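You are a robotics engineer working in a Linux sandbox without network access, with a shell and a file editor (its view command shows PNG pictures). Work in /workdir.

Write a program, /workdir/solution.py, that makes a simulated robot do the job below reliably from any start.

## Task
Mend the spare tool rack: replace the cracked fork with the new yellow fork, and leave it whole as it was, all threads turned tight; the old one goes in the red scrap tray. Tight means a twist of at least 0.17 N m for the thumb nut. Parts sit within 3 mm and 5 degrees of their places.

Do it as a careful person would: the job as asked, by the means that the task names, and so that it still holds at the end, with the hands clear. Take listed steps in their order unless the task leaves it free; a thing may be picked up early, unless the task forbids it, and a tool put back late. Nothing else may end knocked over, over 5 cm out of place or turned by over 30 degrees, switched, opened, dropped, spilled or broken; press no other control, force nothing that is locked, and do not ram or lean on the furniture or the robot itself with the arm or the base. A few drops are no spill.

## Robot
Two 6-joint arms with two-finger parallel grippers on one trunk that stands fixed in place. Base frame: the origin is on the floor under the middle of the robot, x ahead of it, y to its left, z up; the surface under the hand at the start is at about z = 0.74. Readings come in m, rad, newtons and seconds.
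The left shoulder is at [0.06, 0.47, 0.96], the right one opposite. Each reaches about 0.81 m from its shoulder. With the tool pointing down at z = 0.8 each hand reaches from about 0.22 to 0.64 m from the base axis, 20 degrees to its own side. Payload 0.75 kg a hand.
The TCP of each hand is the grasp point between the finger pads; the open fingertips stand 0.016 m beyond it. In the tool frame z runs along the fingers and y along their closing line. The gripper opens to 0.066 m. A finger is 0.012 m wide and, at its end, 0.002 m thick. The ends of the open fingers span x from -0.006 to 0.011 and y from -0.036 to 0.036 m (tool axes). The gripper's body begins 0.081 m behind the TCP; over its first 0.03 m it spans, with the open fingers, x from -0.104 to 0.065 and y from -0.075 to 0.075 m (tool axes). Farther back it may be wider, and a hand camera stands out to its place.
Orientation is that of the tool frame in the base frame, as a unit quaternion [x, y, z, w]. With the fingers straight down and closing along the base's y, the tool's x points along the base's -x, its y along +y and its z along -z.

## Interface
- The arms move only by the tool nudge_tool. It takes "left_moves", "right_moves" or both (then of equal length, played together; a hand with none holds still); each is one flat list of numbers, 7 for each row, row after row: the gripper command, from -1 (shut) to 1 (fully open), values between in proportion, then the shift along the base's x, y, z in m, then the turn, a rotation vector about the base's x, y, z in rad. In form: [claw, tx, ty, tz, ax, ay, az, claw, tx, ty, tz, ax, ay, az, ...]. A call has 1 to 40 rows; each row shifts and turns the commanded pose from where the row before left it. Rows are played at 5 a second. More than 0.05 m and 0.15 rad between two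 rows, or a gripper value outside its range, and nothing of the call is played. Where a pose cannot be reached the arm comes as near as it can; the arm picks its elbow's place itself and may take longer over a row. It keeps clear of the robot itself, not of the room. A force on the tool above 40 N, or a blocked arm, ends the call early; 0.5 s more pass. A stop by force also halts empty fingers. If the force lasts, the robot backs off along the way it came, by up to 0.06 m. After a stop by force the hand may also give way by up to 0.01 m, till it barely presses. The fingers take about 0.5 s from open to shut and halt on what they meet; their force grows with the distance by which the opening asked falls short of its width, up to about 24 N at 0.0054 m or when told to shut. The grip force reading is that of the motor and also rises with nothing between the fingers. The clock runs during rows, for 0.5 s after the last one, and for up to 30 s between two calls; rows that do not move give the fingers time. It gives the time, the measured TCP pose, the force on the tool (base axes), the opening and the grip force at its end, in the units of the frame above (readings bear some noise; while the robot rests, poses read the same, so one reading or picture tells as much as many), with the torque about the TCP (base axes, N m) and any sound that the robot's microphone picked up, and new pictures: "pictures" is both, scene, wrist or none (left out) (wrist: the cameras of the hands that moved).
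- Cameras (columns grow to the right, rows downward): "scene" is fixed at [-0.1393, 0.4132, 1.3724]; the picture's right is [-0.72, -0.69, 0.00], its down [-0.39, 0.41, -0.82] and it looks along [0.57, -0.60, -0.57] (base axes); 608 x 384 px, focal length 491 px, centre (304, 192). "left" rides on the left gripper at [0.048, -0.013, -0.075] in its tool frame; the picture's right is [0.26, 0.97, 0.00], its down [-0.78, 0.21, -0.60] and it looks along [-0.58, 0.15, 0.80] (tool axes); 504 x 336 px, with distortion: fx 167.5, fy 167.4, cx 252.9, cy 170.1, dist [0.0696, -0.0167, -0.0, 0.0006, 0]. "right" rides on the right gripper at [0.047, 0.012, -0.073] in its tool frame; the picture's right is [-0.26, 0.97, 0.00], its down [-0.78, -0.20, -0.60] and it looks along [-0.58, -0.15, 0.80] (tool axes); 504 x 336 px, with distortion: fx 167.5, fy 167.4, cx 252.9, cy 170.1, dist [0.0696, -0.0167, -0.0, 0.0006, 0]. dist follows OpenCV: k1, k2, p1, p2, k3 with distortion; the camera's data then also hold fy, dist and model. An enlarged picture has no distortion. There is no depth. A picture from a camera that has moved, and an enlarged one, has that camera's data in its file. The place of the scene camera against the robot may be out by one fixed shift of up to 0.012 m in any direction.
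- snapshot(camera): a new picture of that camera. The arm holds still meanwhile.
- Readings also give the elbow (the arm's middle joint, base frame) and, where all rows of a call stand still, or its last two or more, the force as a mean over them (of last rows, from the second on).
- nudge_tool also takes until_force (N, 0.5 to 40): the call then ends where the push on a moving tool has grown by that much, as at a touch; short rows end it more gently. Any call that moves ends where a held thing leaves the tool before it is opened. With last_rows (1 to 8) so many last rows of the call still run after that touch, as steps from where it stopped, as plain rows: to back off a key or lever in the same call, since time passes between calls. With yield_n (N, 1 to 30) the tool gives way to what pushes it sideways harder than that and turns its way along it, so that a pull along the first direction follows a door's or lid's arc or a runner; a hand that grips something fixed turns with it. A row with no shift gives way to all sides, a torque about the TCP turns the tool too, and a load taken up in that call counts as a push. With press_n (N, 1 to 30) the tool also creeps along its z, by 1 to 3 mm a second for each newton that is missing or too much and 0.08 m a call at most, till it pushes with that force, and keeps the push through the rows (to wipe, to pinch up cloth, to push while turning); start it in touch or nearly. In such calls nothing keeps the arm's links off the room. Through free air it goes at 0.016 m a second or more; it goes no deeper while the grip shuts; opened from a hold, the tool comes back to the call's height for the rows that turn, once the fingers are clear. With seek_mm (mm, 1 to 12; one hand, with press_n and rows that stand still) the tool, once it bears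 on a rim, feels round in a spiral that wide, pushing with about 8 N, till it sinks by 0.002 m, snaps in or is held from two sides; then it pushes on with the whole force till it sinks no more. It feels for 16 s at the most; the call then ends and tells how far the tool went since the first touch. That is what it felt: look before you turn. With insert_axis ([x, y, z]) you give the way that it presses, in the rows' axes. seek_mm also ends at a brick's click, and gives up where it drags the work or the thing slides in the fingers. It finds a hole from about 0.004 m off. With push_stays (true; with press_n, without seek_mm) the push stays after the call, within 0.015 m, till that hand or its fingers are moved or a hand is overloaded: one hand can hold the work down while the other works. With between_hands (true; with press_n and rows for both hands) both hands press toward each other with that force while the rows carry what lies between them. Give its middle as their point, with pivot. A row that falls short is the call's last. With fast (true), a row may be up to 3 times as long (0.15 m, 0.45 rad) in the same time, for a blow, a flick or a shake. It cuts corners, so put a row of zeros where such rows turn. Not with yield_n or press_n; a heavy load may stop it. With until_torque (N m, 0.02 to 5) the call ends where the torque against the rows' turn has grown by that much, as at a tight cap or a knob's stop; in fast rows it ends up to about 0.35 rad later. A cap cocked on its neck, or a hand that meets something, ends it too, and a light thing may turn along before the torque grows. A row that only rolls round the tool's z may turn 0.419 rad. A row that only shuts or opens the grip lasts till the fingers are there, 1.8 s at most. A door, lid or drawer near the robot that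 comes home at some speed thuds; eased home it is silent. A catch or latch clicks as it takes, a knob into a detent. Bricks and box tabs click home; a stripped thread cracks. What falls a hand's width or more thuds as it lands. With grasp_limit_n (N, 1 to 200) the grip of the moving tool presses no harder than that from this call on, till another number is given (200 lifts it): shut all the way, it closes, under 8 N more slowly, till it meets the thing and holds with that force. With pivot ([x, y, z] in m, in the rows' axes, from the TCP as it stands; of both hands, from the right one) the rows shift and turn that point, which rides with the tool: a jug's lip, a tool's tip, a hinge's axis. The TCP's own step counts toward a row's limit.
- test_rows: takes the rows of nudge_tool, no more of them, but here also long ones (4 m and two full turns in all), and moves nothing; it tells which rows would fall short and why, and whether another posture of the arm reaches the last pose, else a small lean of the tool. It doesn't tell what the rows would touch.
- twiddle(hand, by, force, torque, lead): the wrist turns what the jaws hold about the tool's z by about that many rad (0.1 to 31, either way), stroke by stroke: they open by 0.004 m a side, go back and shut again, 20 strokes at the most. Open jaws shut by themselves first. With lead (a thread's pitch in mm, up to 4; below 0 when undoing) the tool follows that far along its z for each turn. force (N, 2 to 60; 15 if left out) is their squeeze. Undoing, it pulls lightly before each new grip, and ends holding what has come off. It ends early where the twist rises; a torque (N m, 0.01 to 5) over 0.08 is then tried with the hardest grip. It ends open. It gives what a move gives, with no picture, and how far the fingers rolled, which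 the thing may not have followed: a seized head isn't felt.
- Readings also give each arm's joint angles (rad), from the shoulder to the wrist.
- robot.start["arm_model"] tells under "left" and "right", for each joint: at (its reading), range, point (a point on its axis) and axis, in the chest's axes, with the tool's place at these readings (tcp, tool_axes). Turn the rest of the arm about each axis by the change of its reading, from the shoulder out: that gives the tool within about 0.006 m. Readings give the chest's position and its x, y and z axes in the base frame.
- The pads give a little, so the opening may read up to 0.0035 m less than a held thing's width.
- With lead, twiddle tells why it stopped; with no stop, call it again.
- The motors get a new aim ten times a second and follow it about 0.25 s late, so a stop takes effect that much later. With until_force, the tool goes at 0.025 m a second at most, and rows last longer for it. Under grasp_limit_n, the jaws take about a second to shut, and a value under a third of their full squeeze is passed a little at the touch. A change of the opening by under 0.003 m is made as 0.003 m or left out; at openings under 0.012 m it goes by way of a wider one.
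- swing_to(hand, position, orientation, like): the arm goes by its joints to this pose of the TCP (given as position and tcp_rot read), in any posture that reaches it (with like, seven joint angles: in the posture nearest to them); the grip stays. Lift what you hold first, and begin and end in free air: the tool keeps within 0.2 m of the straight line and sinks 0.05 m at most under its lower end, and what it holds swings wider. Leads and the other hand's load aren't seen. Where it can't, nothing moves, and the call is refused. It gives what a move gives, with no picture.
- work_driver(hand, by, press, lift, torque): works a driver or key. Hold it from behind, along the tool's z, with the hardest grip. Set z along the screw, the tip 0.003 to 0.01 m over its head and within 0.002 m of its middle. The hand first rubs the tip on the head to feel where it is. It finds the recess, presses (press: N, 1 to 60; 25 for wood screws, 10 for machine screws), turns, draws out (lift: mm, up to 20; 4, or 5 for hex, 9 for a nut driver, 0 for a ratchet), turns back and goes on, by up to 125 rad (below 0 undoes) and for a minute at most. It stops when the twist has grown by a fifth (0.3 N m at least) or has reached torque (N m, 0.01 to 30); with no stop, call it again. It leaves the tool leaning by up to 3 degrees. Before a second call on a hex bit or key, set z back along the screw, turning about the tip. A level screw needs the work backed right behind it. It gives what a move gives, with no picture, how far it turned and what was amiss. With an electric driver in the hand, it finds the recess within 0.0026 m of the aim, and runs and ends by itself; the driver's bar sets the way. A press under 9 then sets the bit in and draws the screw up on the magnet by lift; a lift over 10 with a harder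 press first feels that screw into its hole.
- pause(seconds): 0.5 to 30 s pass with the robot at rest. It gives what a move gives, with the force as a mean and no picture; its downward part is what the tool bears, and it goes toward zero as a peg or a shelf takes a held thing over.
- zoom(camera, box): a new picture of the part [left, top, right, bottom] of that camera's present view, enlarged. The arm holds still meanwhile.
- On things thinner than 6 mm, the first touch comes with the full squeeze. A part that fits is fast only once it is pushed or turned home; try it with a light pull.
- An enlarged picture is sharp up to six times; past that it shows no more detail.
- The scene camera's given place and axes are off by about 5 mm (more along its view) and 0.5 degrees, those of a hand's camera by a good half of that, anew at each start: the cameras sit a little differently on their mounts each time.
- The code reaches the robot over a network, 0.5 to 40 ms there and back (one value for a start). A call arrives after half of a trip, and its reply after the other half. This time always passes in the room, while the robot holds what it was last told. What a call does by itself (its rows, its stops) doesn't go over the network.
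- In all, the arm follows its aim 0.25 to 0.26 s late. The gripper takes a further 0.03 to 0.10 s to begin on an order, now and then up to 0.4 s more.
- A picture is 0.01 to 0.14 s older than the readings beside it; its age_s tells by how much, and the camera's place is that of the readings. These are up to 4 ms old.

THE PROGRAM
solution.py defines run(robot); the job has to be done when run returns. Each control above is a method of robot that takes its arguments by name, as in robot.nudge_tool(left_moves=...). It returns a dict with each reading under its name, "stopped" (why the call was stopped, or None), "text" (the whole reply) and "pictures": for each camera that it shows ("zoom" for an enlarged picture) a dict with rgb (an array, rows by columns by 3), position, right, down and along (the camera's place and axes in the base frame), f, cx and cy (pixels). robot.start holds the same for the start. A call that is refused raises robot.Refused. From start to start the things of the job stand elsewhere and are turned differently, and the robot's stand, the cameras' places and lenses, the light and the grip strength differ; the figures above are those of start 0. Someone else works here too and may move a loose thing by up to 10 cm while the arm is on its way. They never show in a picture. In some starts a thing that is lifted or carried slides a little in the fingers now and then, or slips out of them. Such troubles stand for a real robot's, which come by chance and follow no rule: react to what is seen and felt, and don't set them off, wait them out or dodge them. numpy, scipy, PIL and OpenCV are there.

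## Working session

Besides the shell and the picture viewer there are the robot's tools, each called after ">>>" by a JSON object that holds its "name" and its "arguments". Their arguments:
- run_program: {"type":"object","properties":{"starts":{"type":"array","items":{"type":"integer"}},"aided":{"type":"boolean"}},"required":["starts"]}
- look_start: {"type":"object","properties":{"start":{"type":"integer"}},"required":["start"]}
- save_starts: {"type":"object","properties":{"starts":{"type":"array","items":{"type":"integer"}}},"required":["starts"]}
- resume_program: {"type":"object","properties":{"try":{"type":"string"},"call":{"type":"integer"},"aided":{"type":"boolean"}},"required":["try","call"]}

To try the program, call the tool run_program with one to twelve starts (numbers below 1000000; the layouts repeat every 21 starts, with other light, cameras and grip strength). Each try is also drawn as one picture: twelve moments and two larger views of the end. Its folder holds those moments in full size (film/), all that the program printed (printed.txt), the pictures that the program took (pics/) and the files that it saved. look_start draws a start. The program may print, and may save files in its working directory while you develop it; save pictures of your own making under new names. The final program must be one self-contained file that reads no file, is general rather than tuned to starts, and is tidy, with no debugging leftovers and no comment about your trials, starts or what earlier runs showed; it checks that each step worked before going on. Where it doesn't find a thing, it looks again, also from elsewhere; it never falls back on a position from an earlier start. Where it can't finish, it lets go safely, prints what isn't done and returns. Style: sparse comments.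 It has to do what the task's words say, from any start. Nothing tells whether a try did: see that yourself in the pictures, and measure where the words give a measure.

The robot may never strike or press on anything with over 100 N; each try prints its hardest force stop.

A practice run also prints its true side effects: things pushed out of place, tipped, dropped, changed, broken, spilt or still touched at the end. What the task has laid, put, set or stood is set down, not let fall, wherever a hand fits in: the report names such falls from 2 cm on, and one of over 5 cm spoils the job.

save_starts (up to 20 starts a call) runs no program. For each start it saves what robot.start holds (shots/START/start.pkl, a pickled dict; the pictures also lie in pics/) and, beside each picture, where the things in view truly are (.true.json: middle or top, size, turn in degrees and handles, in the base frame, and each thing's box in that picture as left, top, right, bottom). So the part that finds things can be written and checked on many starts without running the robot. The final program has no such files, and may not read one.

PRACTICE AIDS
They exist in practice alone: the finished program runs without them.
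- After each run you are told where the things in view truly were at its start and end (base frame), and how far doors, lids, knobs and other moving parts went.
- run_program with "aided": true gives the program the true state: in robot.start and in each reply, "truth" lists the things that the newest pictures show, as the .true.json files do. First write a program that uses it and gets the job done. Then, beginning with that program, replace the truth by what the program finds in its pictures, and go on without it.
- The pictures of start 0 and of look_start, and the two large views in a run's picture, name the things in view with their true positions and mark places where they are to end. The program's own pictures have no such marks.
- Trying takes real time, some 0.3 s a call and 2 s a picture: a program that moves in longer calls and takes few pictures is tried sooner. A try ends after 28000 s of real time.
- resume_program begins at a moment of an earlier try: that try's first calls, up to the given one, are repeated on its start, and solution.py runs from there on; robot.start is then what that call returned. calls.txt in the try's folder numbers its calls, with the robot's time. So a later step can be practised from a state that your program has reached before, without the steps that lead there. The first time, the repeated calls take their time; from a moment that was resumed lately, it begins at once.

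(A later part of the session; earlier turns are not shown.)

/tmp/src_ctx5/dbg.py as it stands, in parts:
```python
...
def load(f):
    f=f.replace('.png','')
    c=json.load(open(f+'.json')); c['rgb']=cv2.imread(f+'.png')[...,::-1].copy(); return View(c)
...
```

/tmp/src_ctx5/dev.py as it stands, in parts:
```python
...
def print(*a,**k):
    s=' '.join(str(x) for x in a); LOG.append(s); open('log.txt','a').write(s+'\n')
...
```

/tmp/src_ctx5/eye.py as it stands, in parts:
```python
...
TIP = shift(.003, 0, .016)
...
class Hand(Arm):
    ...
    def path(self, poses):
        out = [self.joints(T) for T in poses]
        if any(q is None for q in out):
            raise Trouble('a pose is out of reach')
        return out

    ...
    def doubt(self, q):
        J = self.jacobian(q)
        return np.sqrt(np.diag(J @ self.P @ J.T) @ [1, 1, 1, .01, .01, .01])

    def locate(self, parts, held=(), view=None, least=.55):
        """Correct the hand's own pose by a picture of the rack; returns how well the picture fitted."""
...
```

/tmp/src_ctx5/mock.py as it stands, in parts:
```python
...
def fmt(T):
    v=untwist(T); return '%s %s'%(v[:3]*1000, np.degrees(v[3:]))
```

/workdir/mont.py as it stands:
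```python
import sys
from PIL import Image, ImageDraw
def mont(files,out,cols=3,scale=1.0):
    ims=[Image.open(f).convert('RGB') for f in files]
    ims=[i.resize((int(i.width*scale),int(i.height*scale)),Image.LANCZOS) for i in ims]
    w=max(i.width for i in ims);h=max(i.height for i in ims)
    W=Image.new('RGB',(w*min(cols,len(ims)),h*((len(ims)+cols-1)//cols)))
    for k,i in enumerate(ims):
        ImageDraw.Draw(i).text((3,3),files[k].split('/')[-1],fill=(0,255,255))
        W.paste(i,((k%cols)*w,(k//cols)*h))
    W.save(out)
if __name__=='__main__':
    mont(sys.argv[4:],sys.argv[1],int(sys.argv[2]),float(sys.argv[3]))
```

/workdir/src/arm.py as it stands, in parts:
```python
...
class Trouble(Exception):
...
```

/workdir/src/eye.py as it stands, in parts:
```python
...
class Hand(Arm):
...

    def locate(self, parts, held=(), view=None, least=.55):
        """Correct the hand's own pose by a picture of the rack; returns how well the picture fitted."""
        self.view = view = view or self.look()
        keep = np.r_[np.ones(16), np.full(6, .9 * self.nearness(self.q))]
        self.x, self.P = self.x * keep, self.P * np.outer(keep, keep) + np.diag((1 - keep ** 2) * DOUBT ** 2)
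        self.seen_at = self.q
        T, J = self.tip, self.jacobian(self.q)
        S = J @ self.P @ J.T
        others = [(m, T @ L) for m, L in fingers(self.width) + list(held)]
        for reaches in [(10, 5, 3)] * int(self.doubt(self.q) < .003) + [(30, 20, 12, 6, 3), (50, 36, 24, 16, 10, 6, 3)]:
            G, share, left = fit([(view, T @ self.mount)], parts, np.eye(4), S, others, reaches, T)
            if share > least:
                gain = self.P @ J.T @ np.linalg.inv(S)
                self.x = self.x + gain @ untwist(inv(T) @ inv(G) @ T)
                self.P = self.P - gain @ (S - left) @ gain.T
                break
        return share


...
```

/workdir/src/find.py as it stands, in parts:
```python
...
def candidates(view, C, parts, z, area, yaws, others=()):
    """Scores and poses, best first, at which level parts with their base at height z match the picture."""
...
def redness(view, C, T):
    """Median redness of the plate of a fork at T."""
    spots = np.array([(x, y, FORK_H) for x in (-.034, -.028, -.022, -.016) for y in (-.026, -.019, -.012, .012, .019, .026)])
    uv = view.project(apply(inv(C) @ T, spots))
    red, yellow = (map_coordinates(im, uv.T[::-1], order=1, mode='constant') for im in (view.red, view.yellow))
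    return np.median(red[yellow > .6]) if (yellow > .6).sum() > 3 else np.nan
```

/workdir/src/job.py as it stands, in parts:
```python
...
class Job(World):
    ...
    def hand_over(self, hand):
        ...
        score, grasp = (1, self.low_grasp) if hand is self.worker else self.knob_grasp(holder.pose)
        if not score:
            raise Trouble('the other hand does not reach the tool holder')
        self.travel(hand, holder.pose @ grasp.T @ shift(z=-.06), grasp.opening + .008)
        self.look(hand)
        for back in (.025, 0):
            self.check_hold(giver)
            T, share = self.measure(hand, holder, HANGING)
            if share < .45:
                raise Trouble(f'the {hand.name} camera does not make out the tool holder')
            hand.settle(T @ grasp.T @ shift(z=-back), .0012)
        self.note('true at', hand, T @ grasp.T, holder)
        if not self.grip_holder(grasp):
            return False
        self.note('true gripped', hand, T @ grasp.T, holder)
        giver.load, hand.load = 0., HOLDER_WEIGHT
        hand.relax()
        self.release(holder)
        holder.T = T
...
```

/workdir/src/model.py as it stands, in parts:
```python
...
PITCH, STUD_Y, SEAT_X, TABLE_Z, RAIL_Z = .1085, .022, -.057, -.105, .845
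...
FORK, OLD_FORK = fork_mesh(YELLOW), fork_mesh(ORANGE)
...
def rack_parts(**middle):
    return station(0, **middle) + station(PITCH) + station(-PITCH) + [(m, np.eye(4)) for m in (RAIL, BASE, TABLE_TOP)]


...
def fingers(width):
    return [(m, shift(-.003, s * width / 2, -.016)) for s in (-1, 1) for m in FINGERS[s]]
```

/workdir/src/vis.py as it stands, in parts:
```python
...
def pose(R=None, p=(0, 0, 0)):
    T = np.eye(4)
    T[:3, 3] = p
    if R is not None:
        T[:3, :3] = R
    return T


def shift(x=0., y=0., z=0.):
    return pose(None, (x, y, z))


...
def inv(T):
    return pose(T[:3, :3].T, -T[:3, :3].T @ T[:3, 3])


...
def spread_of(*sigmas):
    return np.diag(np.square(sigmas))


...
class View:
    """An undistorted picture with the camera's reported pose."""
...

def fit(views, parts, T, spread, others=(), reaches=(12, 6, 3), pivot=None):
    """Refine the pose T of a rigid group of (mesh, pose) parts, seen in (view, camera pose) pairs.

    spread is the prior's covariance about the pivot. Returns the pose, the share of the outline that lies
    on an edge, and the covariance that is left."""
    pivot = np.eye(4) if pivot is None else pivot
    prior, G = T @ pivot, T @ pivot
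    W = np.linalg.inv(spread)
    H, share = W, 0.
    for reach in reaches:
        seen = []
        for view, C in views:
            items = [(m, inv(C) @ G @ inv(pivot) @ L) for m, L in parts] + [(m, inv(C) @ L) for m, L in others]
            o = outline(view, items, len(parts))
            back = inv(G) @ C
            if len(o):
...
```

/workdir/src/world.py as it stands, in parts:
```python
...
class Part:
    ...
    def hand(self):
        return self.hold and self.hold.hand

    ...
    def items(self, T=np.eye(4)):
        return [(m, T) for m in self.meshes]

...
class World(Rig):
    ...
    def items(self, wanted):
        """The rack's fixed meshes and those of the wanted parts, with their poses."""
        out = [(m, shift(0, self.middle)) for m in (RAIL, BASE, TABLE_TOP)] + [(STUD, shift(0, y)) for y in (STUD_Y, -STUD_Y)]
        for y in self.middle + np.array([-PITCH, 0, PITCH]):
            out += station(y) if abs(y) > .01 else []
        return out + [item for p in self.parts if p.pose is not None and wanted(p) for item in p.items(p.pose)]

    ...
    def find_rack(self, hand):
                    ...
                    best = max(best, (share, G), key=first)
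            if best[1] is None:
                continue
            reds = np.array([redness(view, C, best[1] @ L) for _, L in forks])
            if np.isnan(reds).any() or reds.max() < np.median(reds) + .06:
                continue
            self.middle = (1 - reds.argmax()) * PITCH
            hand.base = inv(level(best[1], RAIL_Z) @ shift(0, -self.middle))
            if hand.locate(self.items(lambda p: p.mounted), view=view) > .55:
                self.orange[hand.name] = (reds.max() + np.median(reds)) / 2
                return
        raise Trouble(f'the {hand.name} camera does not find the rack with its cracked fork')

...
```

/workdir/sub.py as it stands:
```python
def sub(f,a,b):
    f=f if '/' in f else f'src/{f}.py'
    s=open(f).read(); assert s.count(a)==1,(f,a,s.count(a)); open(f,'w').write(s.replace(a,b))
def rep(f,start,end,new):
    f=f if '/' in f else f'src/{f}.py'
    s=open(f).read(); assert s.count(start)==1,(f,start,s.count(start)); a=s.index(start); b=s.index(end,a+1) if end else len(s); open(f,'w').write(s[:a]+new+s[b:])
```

```bash
cd /workdir; for s in 100 101 105; do echo "--- $s"; sed -n '/=== put_away/,$p' runs/032_start$s/log.txt | head -n 12 | cut -c1-190; done; cat ov.py; cat src/ovl.py
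```

```text
--- 100
=== put_away_ call 430 t 1106
    measure 434 scrap tray 0.97 [0.  0.8 0.9] [-0.  -0.  -0.8]
    measure 436 cracked fork 0.98 [-0.3 -0.1  0.5] [0.1 0.1 0. ]
448  1148 set True  [ 0.3 -3.2 -1. ] [-0.7 -0.3 -0.7] w63.2
    measure 452 cracked fork 1.00 [-0.   0.7  0.3] [ 0.   0.  -0.2]
452  1152 lies      [-0.7 -1.4 51. ] [ 0.1  0.1 -0.9] w65.9 | [ -79.2 -282.5  -98.2] [ 0.   0.  -1.5] | ['[ -76.7 -283.5  -97. ] yaw -2 tilt 0']
    spot 456 scrap tray False
    spot 459 scrap tray False
    spot 462 scrap tray False
    spot 465 scrap tray False
    spot 468 scrap tray False
    spot 471 scrap tray False
--- 101
=== put_away_ call 415 t 983
    measure 419 scrap tray 1.00 [0.5 1.3 6.7] [-0.1 -0.3  2.4]
    measure 421 cracked fork 0.98 [0.1 0.  0.3] [-0.1 -0.3 -0.1]
436  1032 set True  [ 1.3  0.5 -5. ] [ 0.1 -0.2  0.1] w63.2
    measure 440 cracked fork 1.00 [0.9 0.3 1.4] [-0.   0.   0.3]
440  1037 lies      [-1.  -1.8 44.3] [-0.1 -0.4 -0.1] w65.9 | [-115.8 -279.5  -97.1] [   0.     0.  -179.6] | ['[-114. -279.  -97.] yaw -179 tilt 0']
    spot 444 scrap tray False
    spot 447 scrap tray False
    spot 450 scrap tray False
    spot 453 scrap tray False
    spot 456 scrap tray False
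    spot 459 scrap tray False
--- 105
=== put_away_ call 474 t 1080
    measure 478 scrap tray 1.00 [-0.   1.1  6.1] [-0.1 -0.  -0.7]
    measure 480 cracked fork 0.89 [-0.3 -0.   0.3] [-0.1 -0.5 -0.2]
492  1124 set True  [ 1.6  1.6 -4. ] [ 0.4 -0.5  0.3] w63.0
    measure 496 cracked fork 1.00 [-0.3 -0.1  2.1] [-0.   0.  -0.1]
496  1128 lies      [-0.1  0.1 45.1] [-0.  -0.2  0.4] w66.0 | [ -76.6 -277.5  -96.4] [-0.   0.   0.3] | ['[ -77. -278.  -97.] yaw 1 tilt 0']
    spot 500 scrap tray False
    spot 503 scrap tray False
    spot 506 scrap tray False
    spot 509 scrap tray False
    spot 512 scrap tray False
    spot 515 scrap tray False
import sys; sys.path.insert(0,'src')
from ovl import *
get=views(sys.argv[1]); ims=[]
for n in sys.argv[4:]:
    v,C,items,tip,n=get(int(n)); im=overlay(v,C,items,float(sys.argv[3])); cv2.putText(im,str(n),(4,14),0,.5,(255,255,0)); ims.append(im)
grid(ims,int(sys.argv[2]))
import sys,glob,pickle
from dbg import *
def views(run):
    d=glob.glob(f'runs/{run}*')[0]; calls=[l.split() for l in open(d+'/calls.txt')]
    zs=[int(c[0]) for c in calls if c[3]=='zoom']; fs=sorted(glob.glob(d+'/pics/*_zoom.png'),key=lambda f:int(f.split('/')[-1].split('_')[0]))
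    files=dict(zip(zs[len(zs)-len(fs):],fs)); cams=pickle.load(open(d+'/cams.pkl','rb'))
    def get(n):
        n=min((k for k in cams if k in files),key=lambda k:abs(k-n)); C,items,tip=cams[n]
        return load(files[n]),C,[(eval(k),L) for k,L in items],tip,n
    return get
```

```bash
cd /workdir; cat runs/032_start111/log.txt | head -5; cat runs/032_start111/calls.txt; ls runs/032_start111/pics; python3 mont.py pics/a.png 3 1 runs/032_start111/pics/*zoom.png
```

```text
Traceback (most recent call last):
  File "solution.py", line 1871, in run
    try: main(robot)
         ~~~~^^^^^^^
  File "solution.py", line 1877, in main
1 2.0 s swing_to
2 3.3 s swing_to
3 4.7 s swing_to
4 4.7 s zoom
5 4.8 s zoom
6 7.3 s swing_to
7 7.3 s zoom
8 9.8 s swing_to
9 9.8 s zoom
10 12.4 s swing_to
11 12.4 s zoom
12 14.7 s swing_to
13 14.7 s zoom
000_left.json
000_left.png
000_right.json
000_right.png
000_scene.json
000_scene.png
004_zoom.json
004_zoom.png
005_zoom.json
005_zoom.png
008_zoom.json
008_zoom.png
010_zoom.json
010_zoom.png
013_zoom.json
013_zoom.png
015_zoom.json
015_zoom.png
```

View /workdir/pics/a.png

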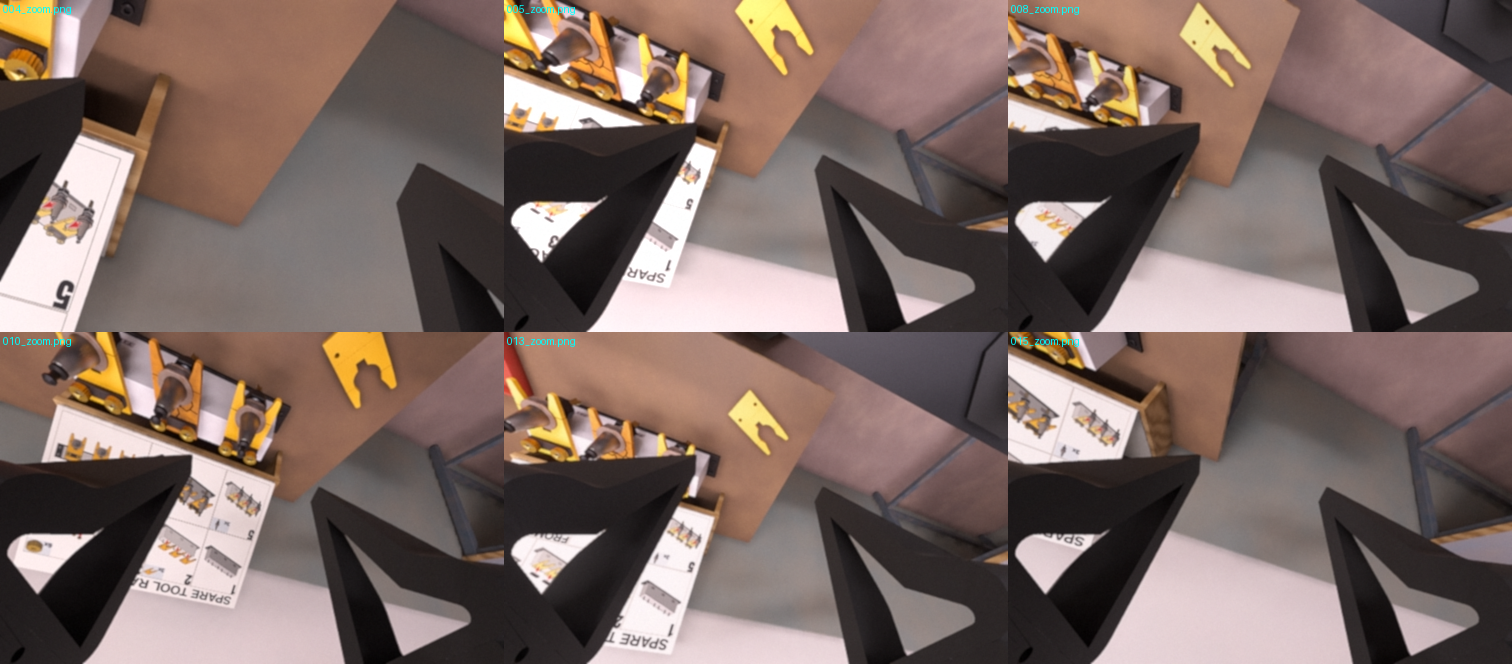

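```bash
cd /workdir; cat src/dbg.py; cat > /tmp/t.py <<'EOF'
import sys; sys.path.insert(0,'src')
from mock import *
from dbg import *
d='runs/032_start111/pics/'
v0=load(d+'000_left.png'); 
import json
st=pickle.load(open('shots/6/start.pkl','rb'))
cam=inv(pose(Rot.from_quat(st['left_tcp_rot']).as_matrix(),st['left_position']))@View(st['pictures']['left']).T
mount=inv(TIP)@cam
view=load(d+'004_zoom.png')
for seed in (0,.006,-.006):
    K,share,_=fit([(view,mount)],fingers(.066),pose(None,seed*mount[:3,2]),spread_of(*[.005]*3,*[.003]*3),reaches=(36,24,12,6,3,3),pivot=mount); print(share,fmt(K))
    if share>.8: break
m2=inv(K)@mount
forks=[(FORK,shift(0,k*PITCH)) for k in (-1,0,1)]
for n in ('005','008','010','013'):
    view=load(d+n+'_zoom.png'); read=view.T@inv(cam); C=read@TIP@m2; jaws=[(m,read@TIP@L) for m,L in fingers(.066)]
    for score,T in candidates(view,C,forks,RAIL_Z,(.15,.75,-.5,.5),np.radians(np.arange(-72,73,4)),jaws):
        G,share,_=fit([(view,C)],rack_parts(),T,spread_of(*[.02]*3,*[.06]*3),jaws,(24,16,10,6,3))
        print(n,'%.2f'%score,fmt(T),'%.2f'%share,fmt(G),[round(redness(view,C,G@L),2) for _,L in forks])
EOF
python3 /tmp/t.py
```

```text
import json
from model import *
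def load(f):
    f=f.replace('.png','')
    c=json.load(open(f+'.json')); c['rgb']=cv2.imread(f+'.png')[...,::-1].copy(); return View(c)
def overlay(view,C,items,scale=2,alltrust=True):
    its=[(m,inv(C)@L) for m,L in items]
    tr=[m.trust for m,_ in its]
    if alltrust:
        for m,_ in its: m.trust=1
    lk=LOOKS.copy()
    o=outline(view,its,len(its),2.5)
    index,_=render(view,its)
    for (m,_),t in zip(its,tr): m.trust=t
    im=cv2.resize(view.rgb[...,::-1],None,fx=scale,fy=scale,interpolation=cv2.INTER_CUBIC).copy()
    for (m,T) in its:
        pass
    e=np.argwhere((index[:-1,:-1]!=index[1:,:-1])|(index[:-1,:-1]!=index[:-1,1:]))[::3]
    for v,u in e: im[min(int((v+1)*scale),im.shape[0]-1),min(int((u+1)*scale),im.shape[1]-1)]=(255,0,255)
    for u,v in (view.project(o[:,:3])+.5)*scale: cv2.circle(im,(int(u),int(v)),1 if scale>1.5 else 0,(255,255,0),-1)
    return im
def grid(ims,cols,out='pics/a.png'):
    h=max(i.shape[0] for i in ims);w=max(i.shape[1] for i in ims)
    W=np.zeros((h*((len(ims)+cols-1)//cols),w*min(cols,len(ims)),3),np.uint8)
    for k,i in enumerate(ims): W[k//cols*h:k//cols*h+i.shape[0],k%cols*w:k%cols*w+i.shape[1]]=i
    cv2.imwrite(out,W)
0.9197080291970803 [ 3.6 -0.7 -2.2] [-0. -0.  0.]
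005 0.33 [ 465. -110.  845.] [ 0.  0. -4.] 0.77 [ 468.1 -111.9  856. ] [ 3.9 -6.7 -7. ] [np.float32(0.07), np.float32(0.5), np.float32(0.2)]
005 0.30 [ 487.5 -120.   845. ] [ 0.  0. -8.] 0.73 [ 469.5 -113.9  854.1] [ 3.5 -6.4 -7.8] [np.float32(0.05), np.float32(0.5), np.float32(0.21)]
005 0.28 [475.   -7.5 845. ] [ 0.  0. -8.] 0.51 [484.4  -7.6 860.3] [ 2.6 -6.2 -8.5] [np.float32(0.5), np.float32(0.21), nan]
008 0.26 [457.5   7.5 845. ] [  0.   0. -12.] 0.53 [483.9  -5.4 845.1] [  1.9  -3.3 -10.3] [np.float32(0.43), np.float32(0.19), nan]
008 0.24 [ 435. -100.  845.] [  0.   0. -12.] 0.69 [ 462.8 -108.   844.7] [ 2.8 -5.2 -8.8] [nan, np.float32(0.43), np.float32(0.18)]
008 0.24 [480.   -2.5 845. ] [  0.   0. -16.] 0.51 [490.7 -11.5 838.1] [  1.1  -0.7 -13.2] [np.float32(0.44), np.float32(0.19), nan]
010 0.31 [ 487.5 -110.   845. ] [ 0.  0. -4.] 0.79 [ 480.6 -110.8  866.7] [ 3.9 -6.8 -6.4] [np.float32(0.38), np.float32(0.56), np.float32(0.38)]
010 0.26 [ 532.5 -130.   845. ] [  0.   0. -16.] 0.66 [ 483.8 -113.   863. ] [ 2.4 -5.5 -8.4] [np.float32(0.37), np.float32(0.56), np.float32(0.38)]
010 0.25 [ 465.  -107.5  845. ] [ 0.  0. -4.] 0.78 [ 480.5 -110.8  866.8] [ 3.9 -6.8 -6.4] [np.float32(0.38), np.float32(0.56), np.float32(0.38)]
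013 0.19 [ 467.5 -112.5  845. ] [ 0.  0. -8.] 0.70 [ 477.3 -117.5  851.2] [ 2.9 -1.7 -8.4] [np.float32(0.14), np.float32(0.44), nan]
013 0.18 [ 445. -105.  845.] [ 0.  0. -4.] 0.69 [ 473.6 -112.3  853.6] [ 3.  -1.2 -6.1] [np.float32(0.16), np.float32(0.44), nan]
013 0.17 [ 447.5 -222.5  845. ] [  0.   0. -12.] 0.50 [ 458.6 -229.6  844.3] [  1.5  -0.3 -12.1] [nan, nan, np.float32(0.44)]
```

```bash
cd /workdir; cat > /tmp/e1.py <<'EOF'
from sub import *
sub('vis','''def fit(views, parts, T, spread, others=(), reaches=(12, 6, 3), pivot=None):''','''def fit(views, parts, T, spread, others=(), reaches=(12, 6, 3), pivot=None, guess=None):''')
sub('vis','''    prior, G = T @ pivot, T @ pivot
''','''    prior, G = T @ pivot, (T if guess is None else guess) @ pivot
''')
sub('eye','''def locate(self, parts, held=(), view=None, least=.55):''','''def locate(self, parts, held=(), view=None, least=.55, guess=None):''')
sub('eye','''[(10, 5, 3)] * int(self.doubt(self.q) < .003) +''','''[(10, 5, 3)] * int(guess is not None or self.doubt(self.q) < .003) +''')
sub('eye','''S, others, reaches, T)''','''S, others, reaches, T, guess)''')
sub('world','''            if hand.locate(self.items(lambda p: p.mounted), view=view) > .55:
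''','''            seen = hand.base @ best[1] @ shift(0, -self.middle)
            if hand.locate(self.items(lambda p: p.mounted), view=view, guess=seen) > .55:
''')
EOF
PYTHONPATH=. python3 /tmp/e1.py; head -n 40 runs/032_start103/log.txt | cut -c1-190 | grep -v '^  File\|^    [a-z]*[.=(]\|~~'; python3 ov.py 032_start103 3 1.3 59 65 71
```

```text
    look 7 0.68 [-1.7 -0.4 -0.2] [ 0.2 -0.3  0.1]
    look 9 0.71 [-2.6 -0.1 -0.3] [-0.1  0.1 -0.3]
    look 11 0.77 [1.  0.1 1. ] [-0.1 -0.1 -0.1]
    look 13 0.84 [0.4 1.  0.5] [ 0.  -0.2  0. ]
    look 15 0.78 [-0.4  0.5  0.8] [ 0.  -0.1  0.1]
    look 21 0.70 [-3.6  3.9  2. ] [ 0.4 -0.5  0.4]
    look 23 0.78 [ 0.9 -0.   0.2] [0.1 0.  0.2]
    look 25 0.67 [0.6 0.1 0.6] [-0.2  0.   0.1]
    look 27 0.81 [ 1.1 -0.3  0.7] [-0.1 -0.   0.2]
    look 29 0.72 [ 1.1 -0.2  0.6] [0.  0.  0.1]
    spot 33 scrap tray [-101.7 -278.8 -105. ] [  0.    0.  179.8]
    spot 37 scrap tray [ -96.1 -279.3 -105. ] [  0.    0.  177.6]
    spot 41 new fork False
    spot 44 new fork False
    spot 47 new fork [  -6.9  261.9 -105. ] [  -0.    -0.  -179.9]
=== stage_new call 47 t 120
=== pull_holder_ call 47 t 120
    look 50 0.74 [ 0.4 -0.1  1.3] [-0.1 -0.1  0.1]
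    look 52 0.61 [-0.3  0.2  1. ] [ 0.1 -0.1  0.1]
 59   141 pull 0    [-28.4   0.4   0.7] [ 0.1 -0.6  0.3] w30.0
 60   144 out       [-84.5   0.4  -2. ] [ 0.4 -0.1  0.6] w30.0 | [-141.5    0.4    2. ] [ 0.4 -0.1  0.6] | ['[-141.    1.    1.] yaw -179 tilt 178']
=== offer_holder_ call 61 t 144
    measure 63 tool holder 0.61 [-0.  0.  0.] [-0. -0. -0.]
=== hand_over_right call 63 t 147
    look 66 0.72 [0.7 0.2 0.6] [ 0.2 -0.2  0.1]
    measure 67 tool holder 0.44 [-0.4  0.7  0.8] [-0.1 -0.2 -0.1]
the right camera does not make out the tool holder
    look 70 0.74 [ 0.6 -0.1  0.2] [-0.2  0.1  0.1]
    measure 71 tool holder 0.43 [-0.   0.2  0.1] [0. 0. 0.]
the right camera does not make out the tool holder
    look 74 0.70 [ 0.3 -0.2  0.1] [-0.2  0.1  0.2]
    measure 75 tool holder 0.43 [-0.   0.1  0.1] [0. 0. 0.]
Traceback (most recent call last):
```

View /workdir/pics/a.png

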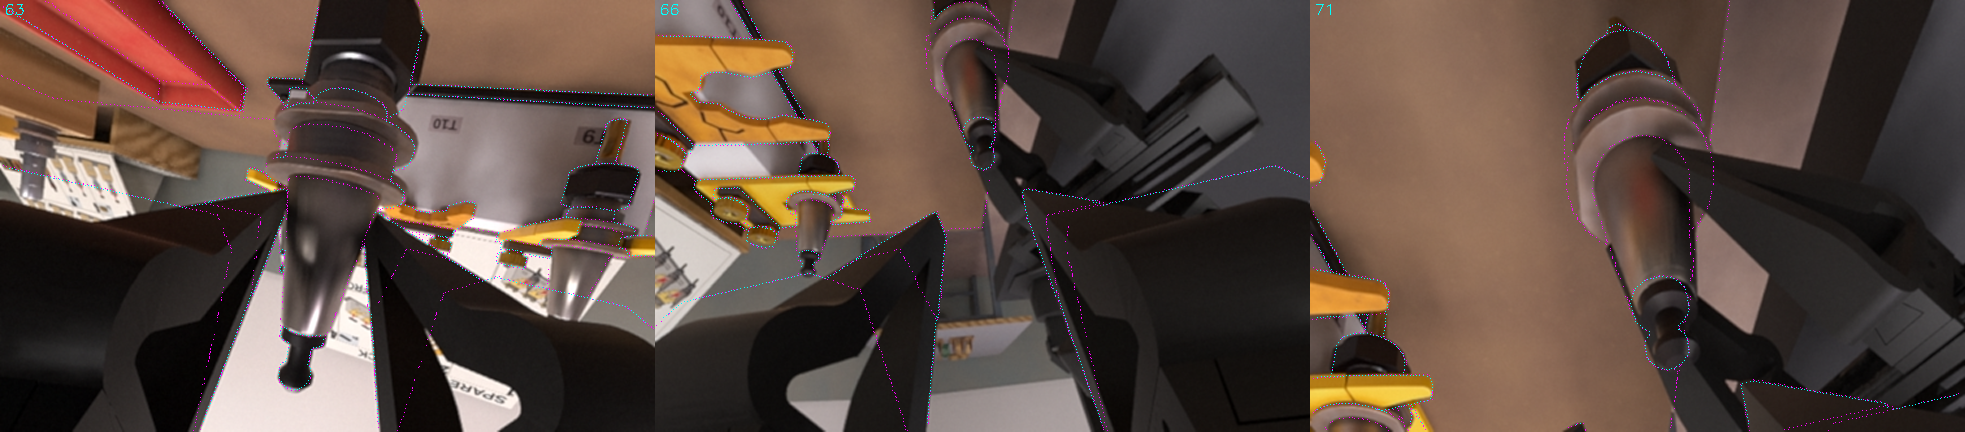

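```bash
cd /workdir; cat > /tmp/e1.py <<'EOF'
from sub import *
sub('job','''            if share < .45:
                raise Trouble(f'the {hand.name} camera does not make out the tool holder')
''','''            T = T if share > .4 else holder.pose
''')
EOF
PYTHONPATH=. python3 /tmp/e1.py; grep -n "===\|stopped" runs/032_start102/log.txt | cut -c1-150; sed -n '/=== dismount_cracked/,$p' runs/032_start102/log.txt | cut -c1-190 | head -n 30
```

```text
17:=== stage_new call 51 t 118
37:=== pull_holder_ call 125 t 260
42:=== offer_holder_ call 140 t 286
44:=== hand_over_left call 142 t 288
51:=== hold_aside_ call 161 t 310
53:=== unscrew_thumb call 164 t 321
114:=== park_thumb call 242 t 568
119:=== unscrew_thumb call 259 t 606
234:=== park_thumb call 492 t 1062
239:=== dismount_clamp call 506 t 1088
247:=== park_clamp call 531 t 1121
252:=== dismount_cracked call 547 t 1159
258:right hand: stopped in row 7 (right hand): the force on the tool passed its limit at 40 N (the readings are from after the stop); the commanded po
260:right hand: stopped in row 8 (right hand): the force on the tool passed its limit at 40 N (the readings are from after the stop); the commanded po
338:    print('=== %s call %d t %.0f'%(name,self.robot.n,self.robot.t)); dump(self,'%d_%s'%(self.robot.n,name)); super().persist(step,*a)
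=== dismount_cracked call 547 t 1159
    look 551 0.57 [-0.1  0.1  0.4] [-0.1  0.   0. ]
    look 554 0.56 [0.4 0.2 0.3] [-0.1  0.   0.1]
    look 559 0.55 [0.1 0.  0.2] [ 0.1 -0.1  0. ]
564  1188 down      [ 0.8 -0.9 -1.1] [-0.1 -0.4 -0.2] w65.9 | [-18.    0.    4.5] [0. 0. 0.] | ['[-18.   1.   4.] yaw -1 tilt 0']
568  1194 lift      [  0.6  -3.8 -20.5] [-0.5  1.4 -0.2] w55.8
right hand: stopped in row 7 (right hand): the force on the tool passed its limit at 40 N (the readings are from after the stop); the commanded pose is now the measured one
570  1197 lift      [  1.2  -3.  -20.5] [-0.7  1.6 -0.2] w55.4
right hand: stopped in row 8 (right hand): the force on the tool passed its limit at 40 N (the readings are from after the stop); the commanded pose is now the measured one
572  1200 lift      [  1.2  -3.4 -18.3] [-1.3  1.3  0.6] w55.8
the cracked fork is stuck
    look 577 0.59 [0.1 0.1 0.1] [0.1 0.1 0.1]
    look 579 0.60 [0.1 0.4 0.5] [-0.  -0.   0.1]
    look 582 0.51 [-0.2 -0.1  0.3] [-0.1  0.   0. ]
    look 585 0.44 [-0.   0.3  0.3] [ 0.  -0.1  0.2]
    look 586 0.44 [0.1 0.  0.2] [ 0.  0. -0.]
    look 593 0.44 [0.  0.1 0.4] [-0. -0.  0.]
    look 594 0.44 [0.  0.1 0.2] [ 0. -0. -0.]
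597  1239 down      [-0.4  0.  -3.5] [-0.1  0.2  0.3] w65.9 | [-17.2  -0.6  22.2] [-0.7  1.2  0.8] | ['[-18.   0.   4.] yaw 0 tilt 0']
    look 606 0.49 [-0.   0.2  0.4] [0. 0. 0.]
    look 607 0.48 [0.  0.  0.2] [ 0.  0. -0.]
    look 614 0.45 [ 0.2 -0.1  0.4] [-0.  -0.1  0.1]
    look 615 0.43 [-0.   0.3  0.2] [ 0.  0. -0.]
624  1273 down      [ 1.1 -1.9 -0.4] [-0.1  0.2 -0.2] w65.9 | [-17.2  -0.6  22.2] [-0.7  1.2  0.8] | ['[-18.   0.   4.] yaw 0 tilt 0']
    look 632 0.48 [0.  0.1 0.2] [0.1 0.  0. ]
    look 633 0.46 [-0.1 -0.3  0.1] [-0.  0.  0.]
    look 636 0.41 [0.  0.4 0.3] [0.1 0.1 0. ]
    look 637 0.42 [-0.1  0.  -0. ] [-0.  0.  0.]
646  1302 down      [1.  0.9 3.9] [ 0.5 -0.1 -0.2] w65.9 | [-17.2  -0.6  22.2] [-0.7  1.2  0.8] | ['[-18.   0.   4.] yaw 0 tilt 0']
    look 651 0.52 [0.3 0.1 0.1] [-0.  -0.   0.2]
```

```bash
cd /workdir; sed -n '53,252p' runs/032_start102/log.txt | cut -c1-150 | awk '/===|plan|pulled|lift|held|measure|lies|set/ || NR%12==0'; sed -n '560,572p' runs/032_start102/calls.txt | cut -c1-100
```

```text
=== unscrew_thumb call 164 t 321
164   321 plan (40, np.float64(48.0), np.float64(42.0), np.float64(3.0)) [0. 0. 0.] [0. 0. 0.] w49.9
    measure 170 thumb nut 0.84 [ 0.1 -0.1 -0.9] [0. 0. 0.]
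183   366 ready     [-0.8  0.7  0.7] [ 0.2 -0.4  0.1] w34.3
199   421 ready     [-0.4  0.  -0. ] [-0.  -0.2 -0.2] w34.3
212   472 ready     [-0.6  0.2  0.7] [ 0.3 -0.2  0. ] w34.3
226   525 ready     [-0.8 -0.   0.5] [ 0.2 -0.4 -0.3] w34.3
238   566 pulled    [ 0.1  0.8 11.8] [ 0.1 -0.   0. ] w19.5 | [ 0.  22.  30.2] [0. 0. 0.] | ['[ 0. 23. 42.] yaw -22 tilt 4']
240   568 lift      [-0.4 -0.1  6.1] [ 0.2 -0.1 -0. ] w19.5
    measure 241 thumb nut 1.00 [-0.3  0.8 -0.4] [-1.5 -0.3 -0.2]
241   568 held      [-0.7  0.6  6.6] [ 0.3 -0.2  0. ] w19.5 | [-0.8 24.1 61. ] [-1.  -0.5 -0.1] | ['[ 0. 23. 61.] yaw -22 tilt 4']
=== park_thumb call 242 t 568
    measure 246 thumb nut 0.92 [-0.2  0.7 -0.6] [-0.7 -0.4 -0.2]
254   602 set True  [ 2.4  5.3 -0.6] [ 1.1 -0.8 -0.1] w19.5
    measure 258 thumb nut 1.00 [-0.3 -0.2 -0.4] [-0.  0.  0.]
258   606 lies      [ 0.6 -0.2 32.2] [ 0.1 -0.4 -0. ] w34.3 | [-122.5  -33.7  -98.4] [ -0.    0.  -80.1] | ['[-123.  -32.  -98.] yaw -102 tilt 0']
=== unscrew_thumb call 259 t 606
259   606 plan (32, np.float64(9.0), np.float64(15.0), np.float64(7.5)) [0. 0. 0.] [0. 0. 0.] w34.3
    measure 266 thumb nut 1.00 [-0.   0.  -0.6] [-0. -0.  0.]
273   627 ready     [-1.  -0.  -0.6] [-0.  -0.2 -0. ] w34.3
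285   660 ready     [-0.1 -0.2  0.9] [-0.4 -0.1 -0.3] w33.5
297   693 ready     [ 0.  -0.2  0.2] [-0.4 -0.2 -0.5] w33.5
331   755 ready     [-0.8  1.1 -0.5] [ 0.4  0.2 -0. ] w33.5
362   813 ready     [-0.3  0.7 -0.2] [ 0.1 -0.1 -0. ] w33.5
387   863 ready     [ 0.3 -0.7  0.2] [ 0.1 -0.1 -0.1] w33.5
415   917 ready     [ 0.5 -0.3 -0.1] [ 0.2 -0.2 -0.3] w33.5
440   967 ready     [-0.   0.6 -0.3] [ 0.3 -0.1 -0.6] w34.3
464  1016 ready     [ 0.4 -1.2  0.3] [-0.  -0.   0.1] w33.5
488  1060 pulled    [0.3 1.3 4.6] [ 0.7  0.3 -0.5] w19.5 | [  0.  -22.   30.2] [0. 0. 0.] | ['[  1. -20.  35.] yaw 52 tilt 4']
490  1062 lift      [ 0.   2.1 -0.4] [ 0.2  0.4 -0.2] w19.5
    measure 491 thumb nut 0.88 [ 0.3  0.2 -1. ] [-1.9  2.6 -0.3]
491  1062 held      [-0.3  2.6 -0.1] [ 0.3  0.5 -0.1] w19.5 | [  0.3 -17.9  46.5] [-0.9  3.3 -0.9] | ['[  1. -18.  47.] yaw 52 tilt 4']
=== park_thumb call 492 t 1062
    measure 495 thumb nut 0.81 [0.2 0.1 0.2] [-0.1  0.1 -0. ]
501  1084 set True  [0.9 1.7 0.4] [ 0.6 -0.2 -0.6] w19.5
    measure 505 thumb nut 1.00 [ 0.4  0.1 -0.2] [-0.  0.  0.]
505  1088 lies      [ 0.2  1.2 30. ] [0.1 0.2 0. ] w34.3 | [-183.8    2.   -98.2] [-0.   0.  -0.9] | ['[-184.    4.  -98.] yaw 51 tilt 0']
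=== dismount_clamp call 506 t 1088
529  1121 lift      [0.4 0.8 0.3] [ 0.5  0.  -0.1] w60.8
    measure 530 clamp strip 0.75 [-4.6  0.  -0.1] [-0.7 -9.3 -0.5]
530  1121 held      [0.5 0.8 0.6] [0.5 0.  0. ] w60.8 | [-4.   0.6 40.5] [-0.3 -9.3 -0.6] | ['[ 0.  1. 40.] yaw -180 tilt 0']
=== park_clamp call 531 t 1121
    measure 535 clamp strip 0.97 [ 3.3 -0.1 -0.5] [-0.3 13.3 -0.3]
542  1155 set True  [3.2 3.7 4.6] [ 0.8 -0.1 -0.4] w60.8
    measure 546 clamp strip 0.86 [3.6 1.3 0. ] [-0.3  0.5  2.3]
546  1159 lies      [-0.9  2.6 31.5] [0.5 0.5 0. ] w65.9 | [-123.8 -172.7 -101. ] [ -0.7   0.2 102. ] | ['[-122. -174. -101.] yaw -77 tilt 0']
=== dismount_cracked call 547 t 1159
560 1181.6 s nudge_tool
561 1183.1 s nudge_tool
562 1184.8 s nudge_tool
563 1186.4 s nudge_tool
564 1188.1 s nudge_tool
565 1188.1 s snapshot
566 1189.4 s nudge_tool
567 1190.8 s nudge_tool
568 1194.5 s nudge_tool
569 1196.5 s nudge_tool
570 1197.2 s swing_to
571 1199.3 s nudge_tool
572 1200.0 s swing_to
```

```bash
cd /workdir; python3 ov.py 032_start102 2 1.6 554 559 577 585
```

```text
(no output)
```

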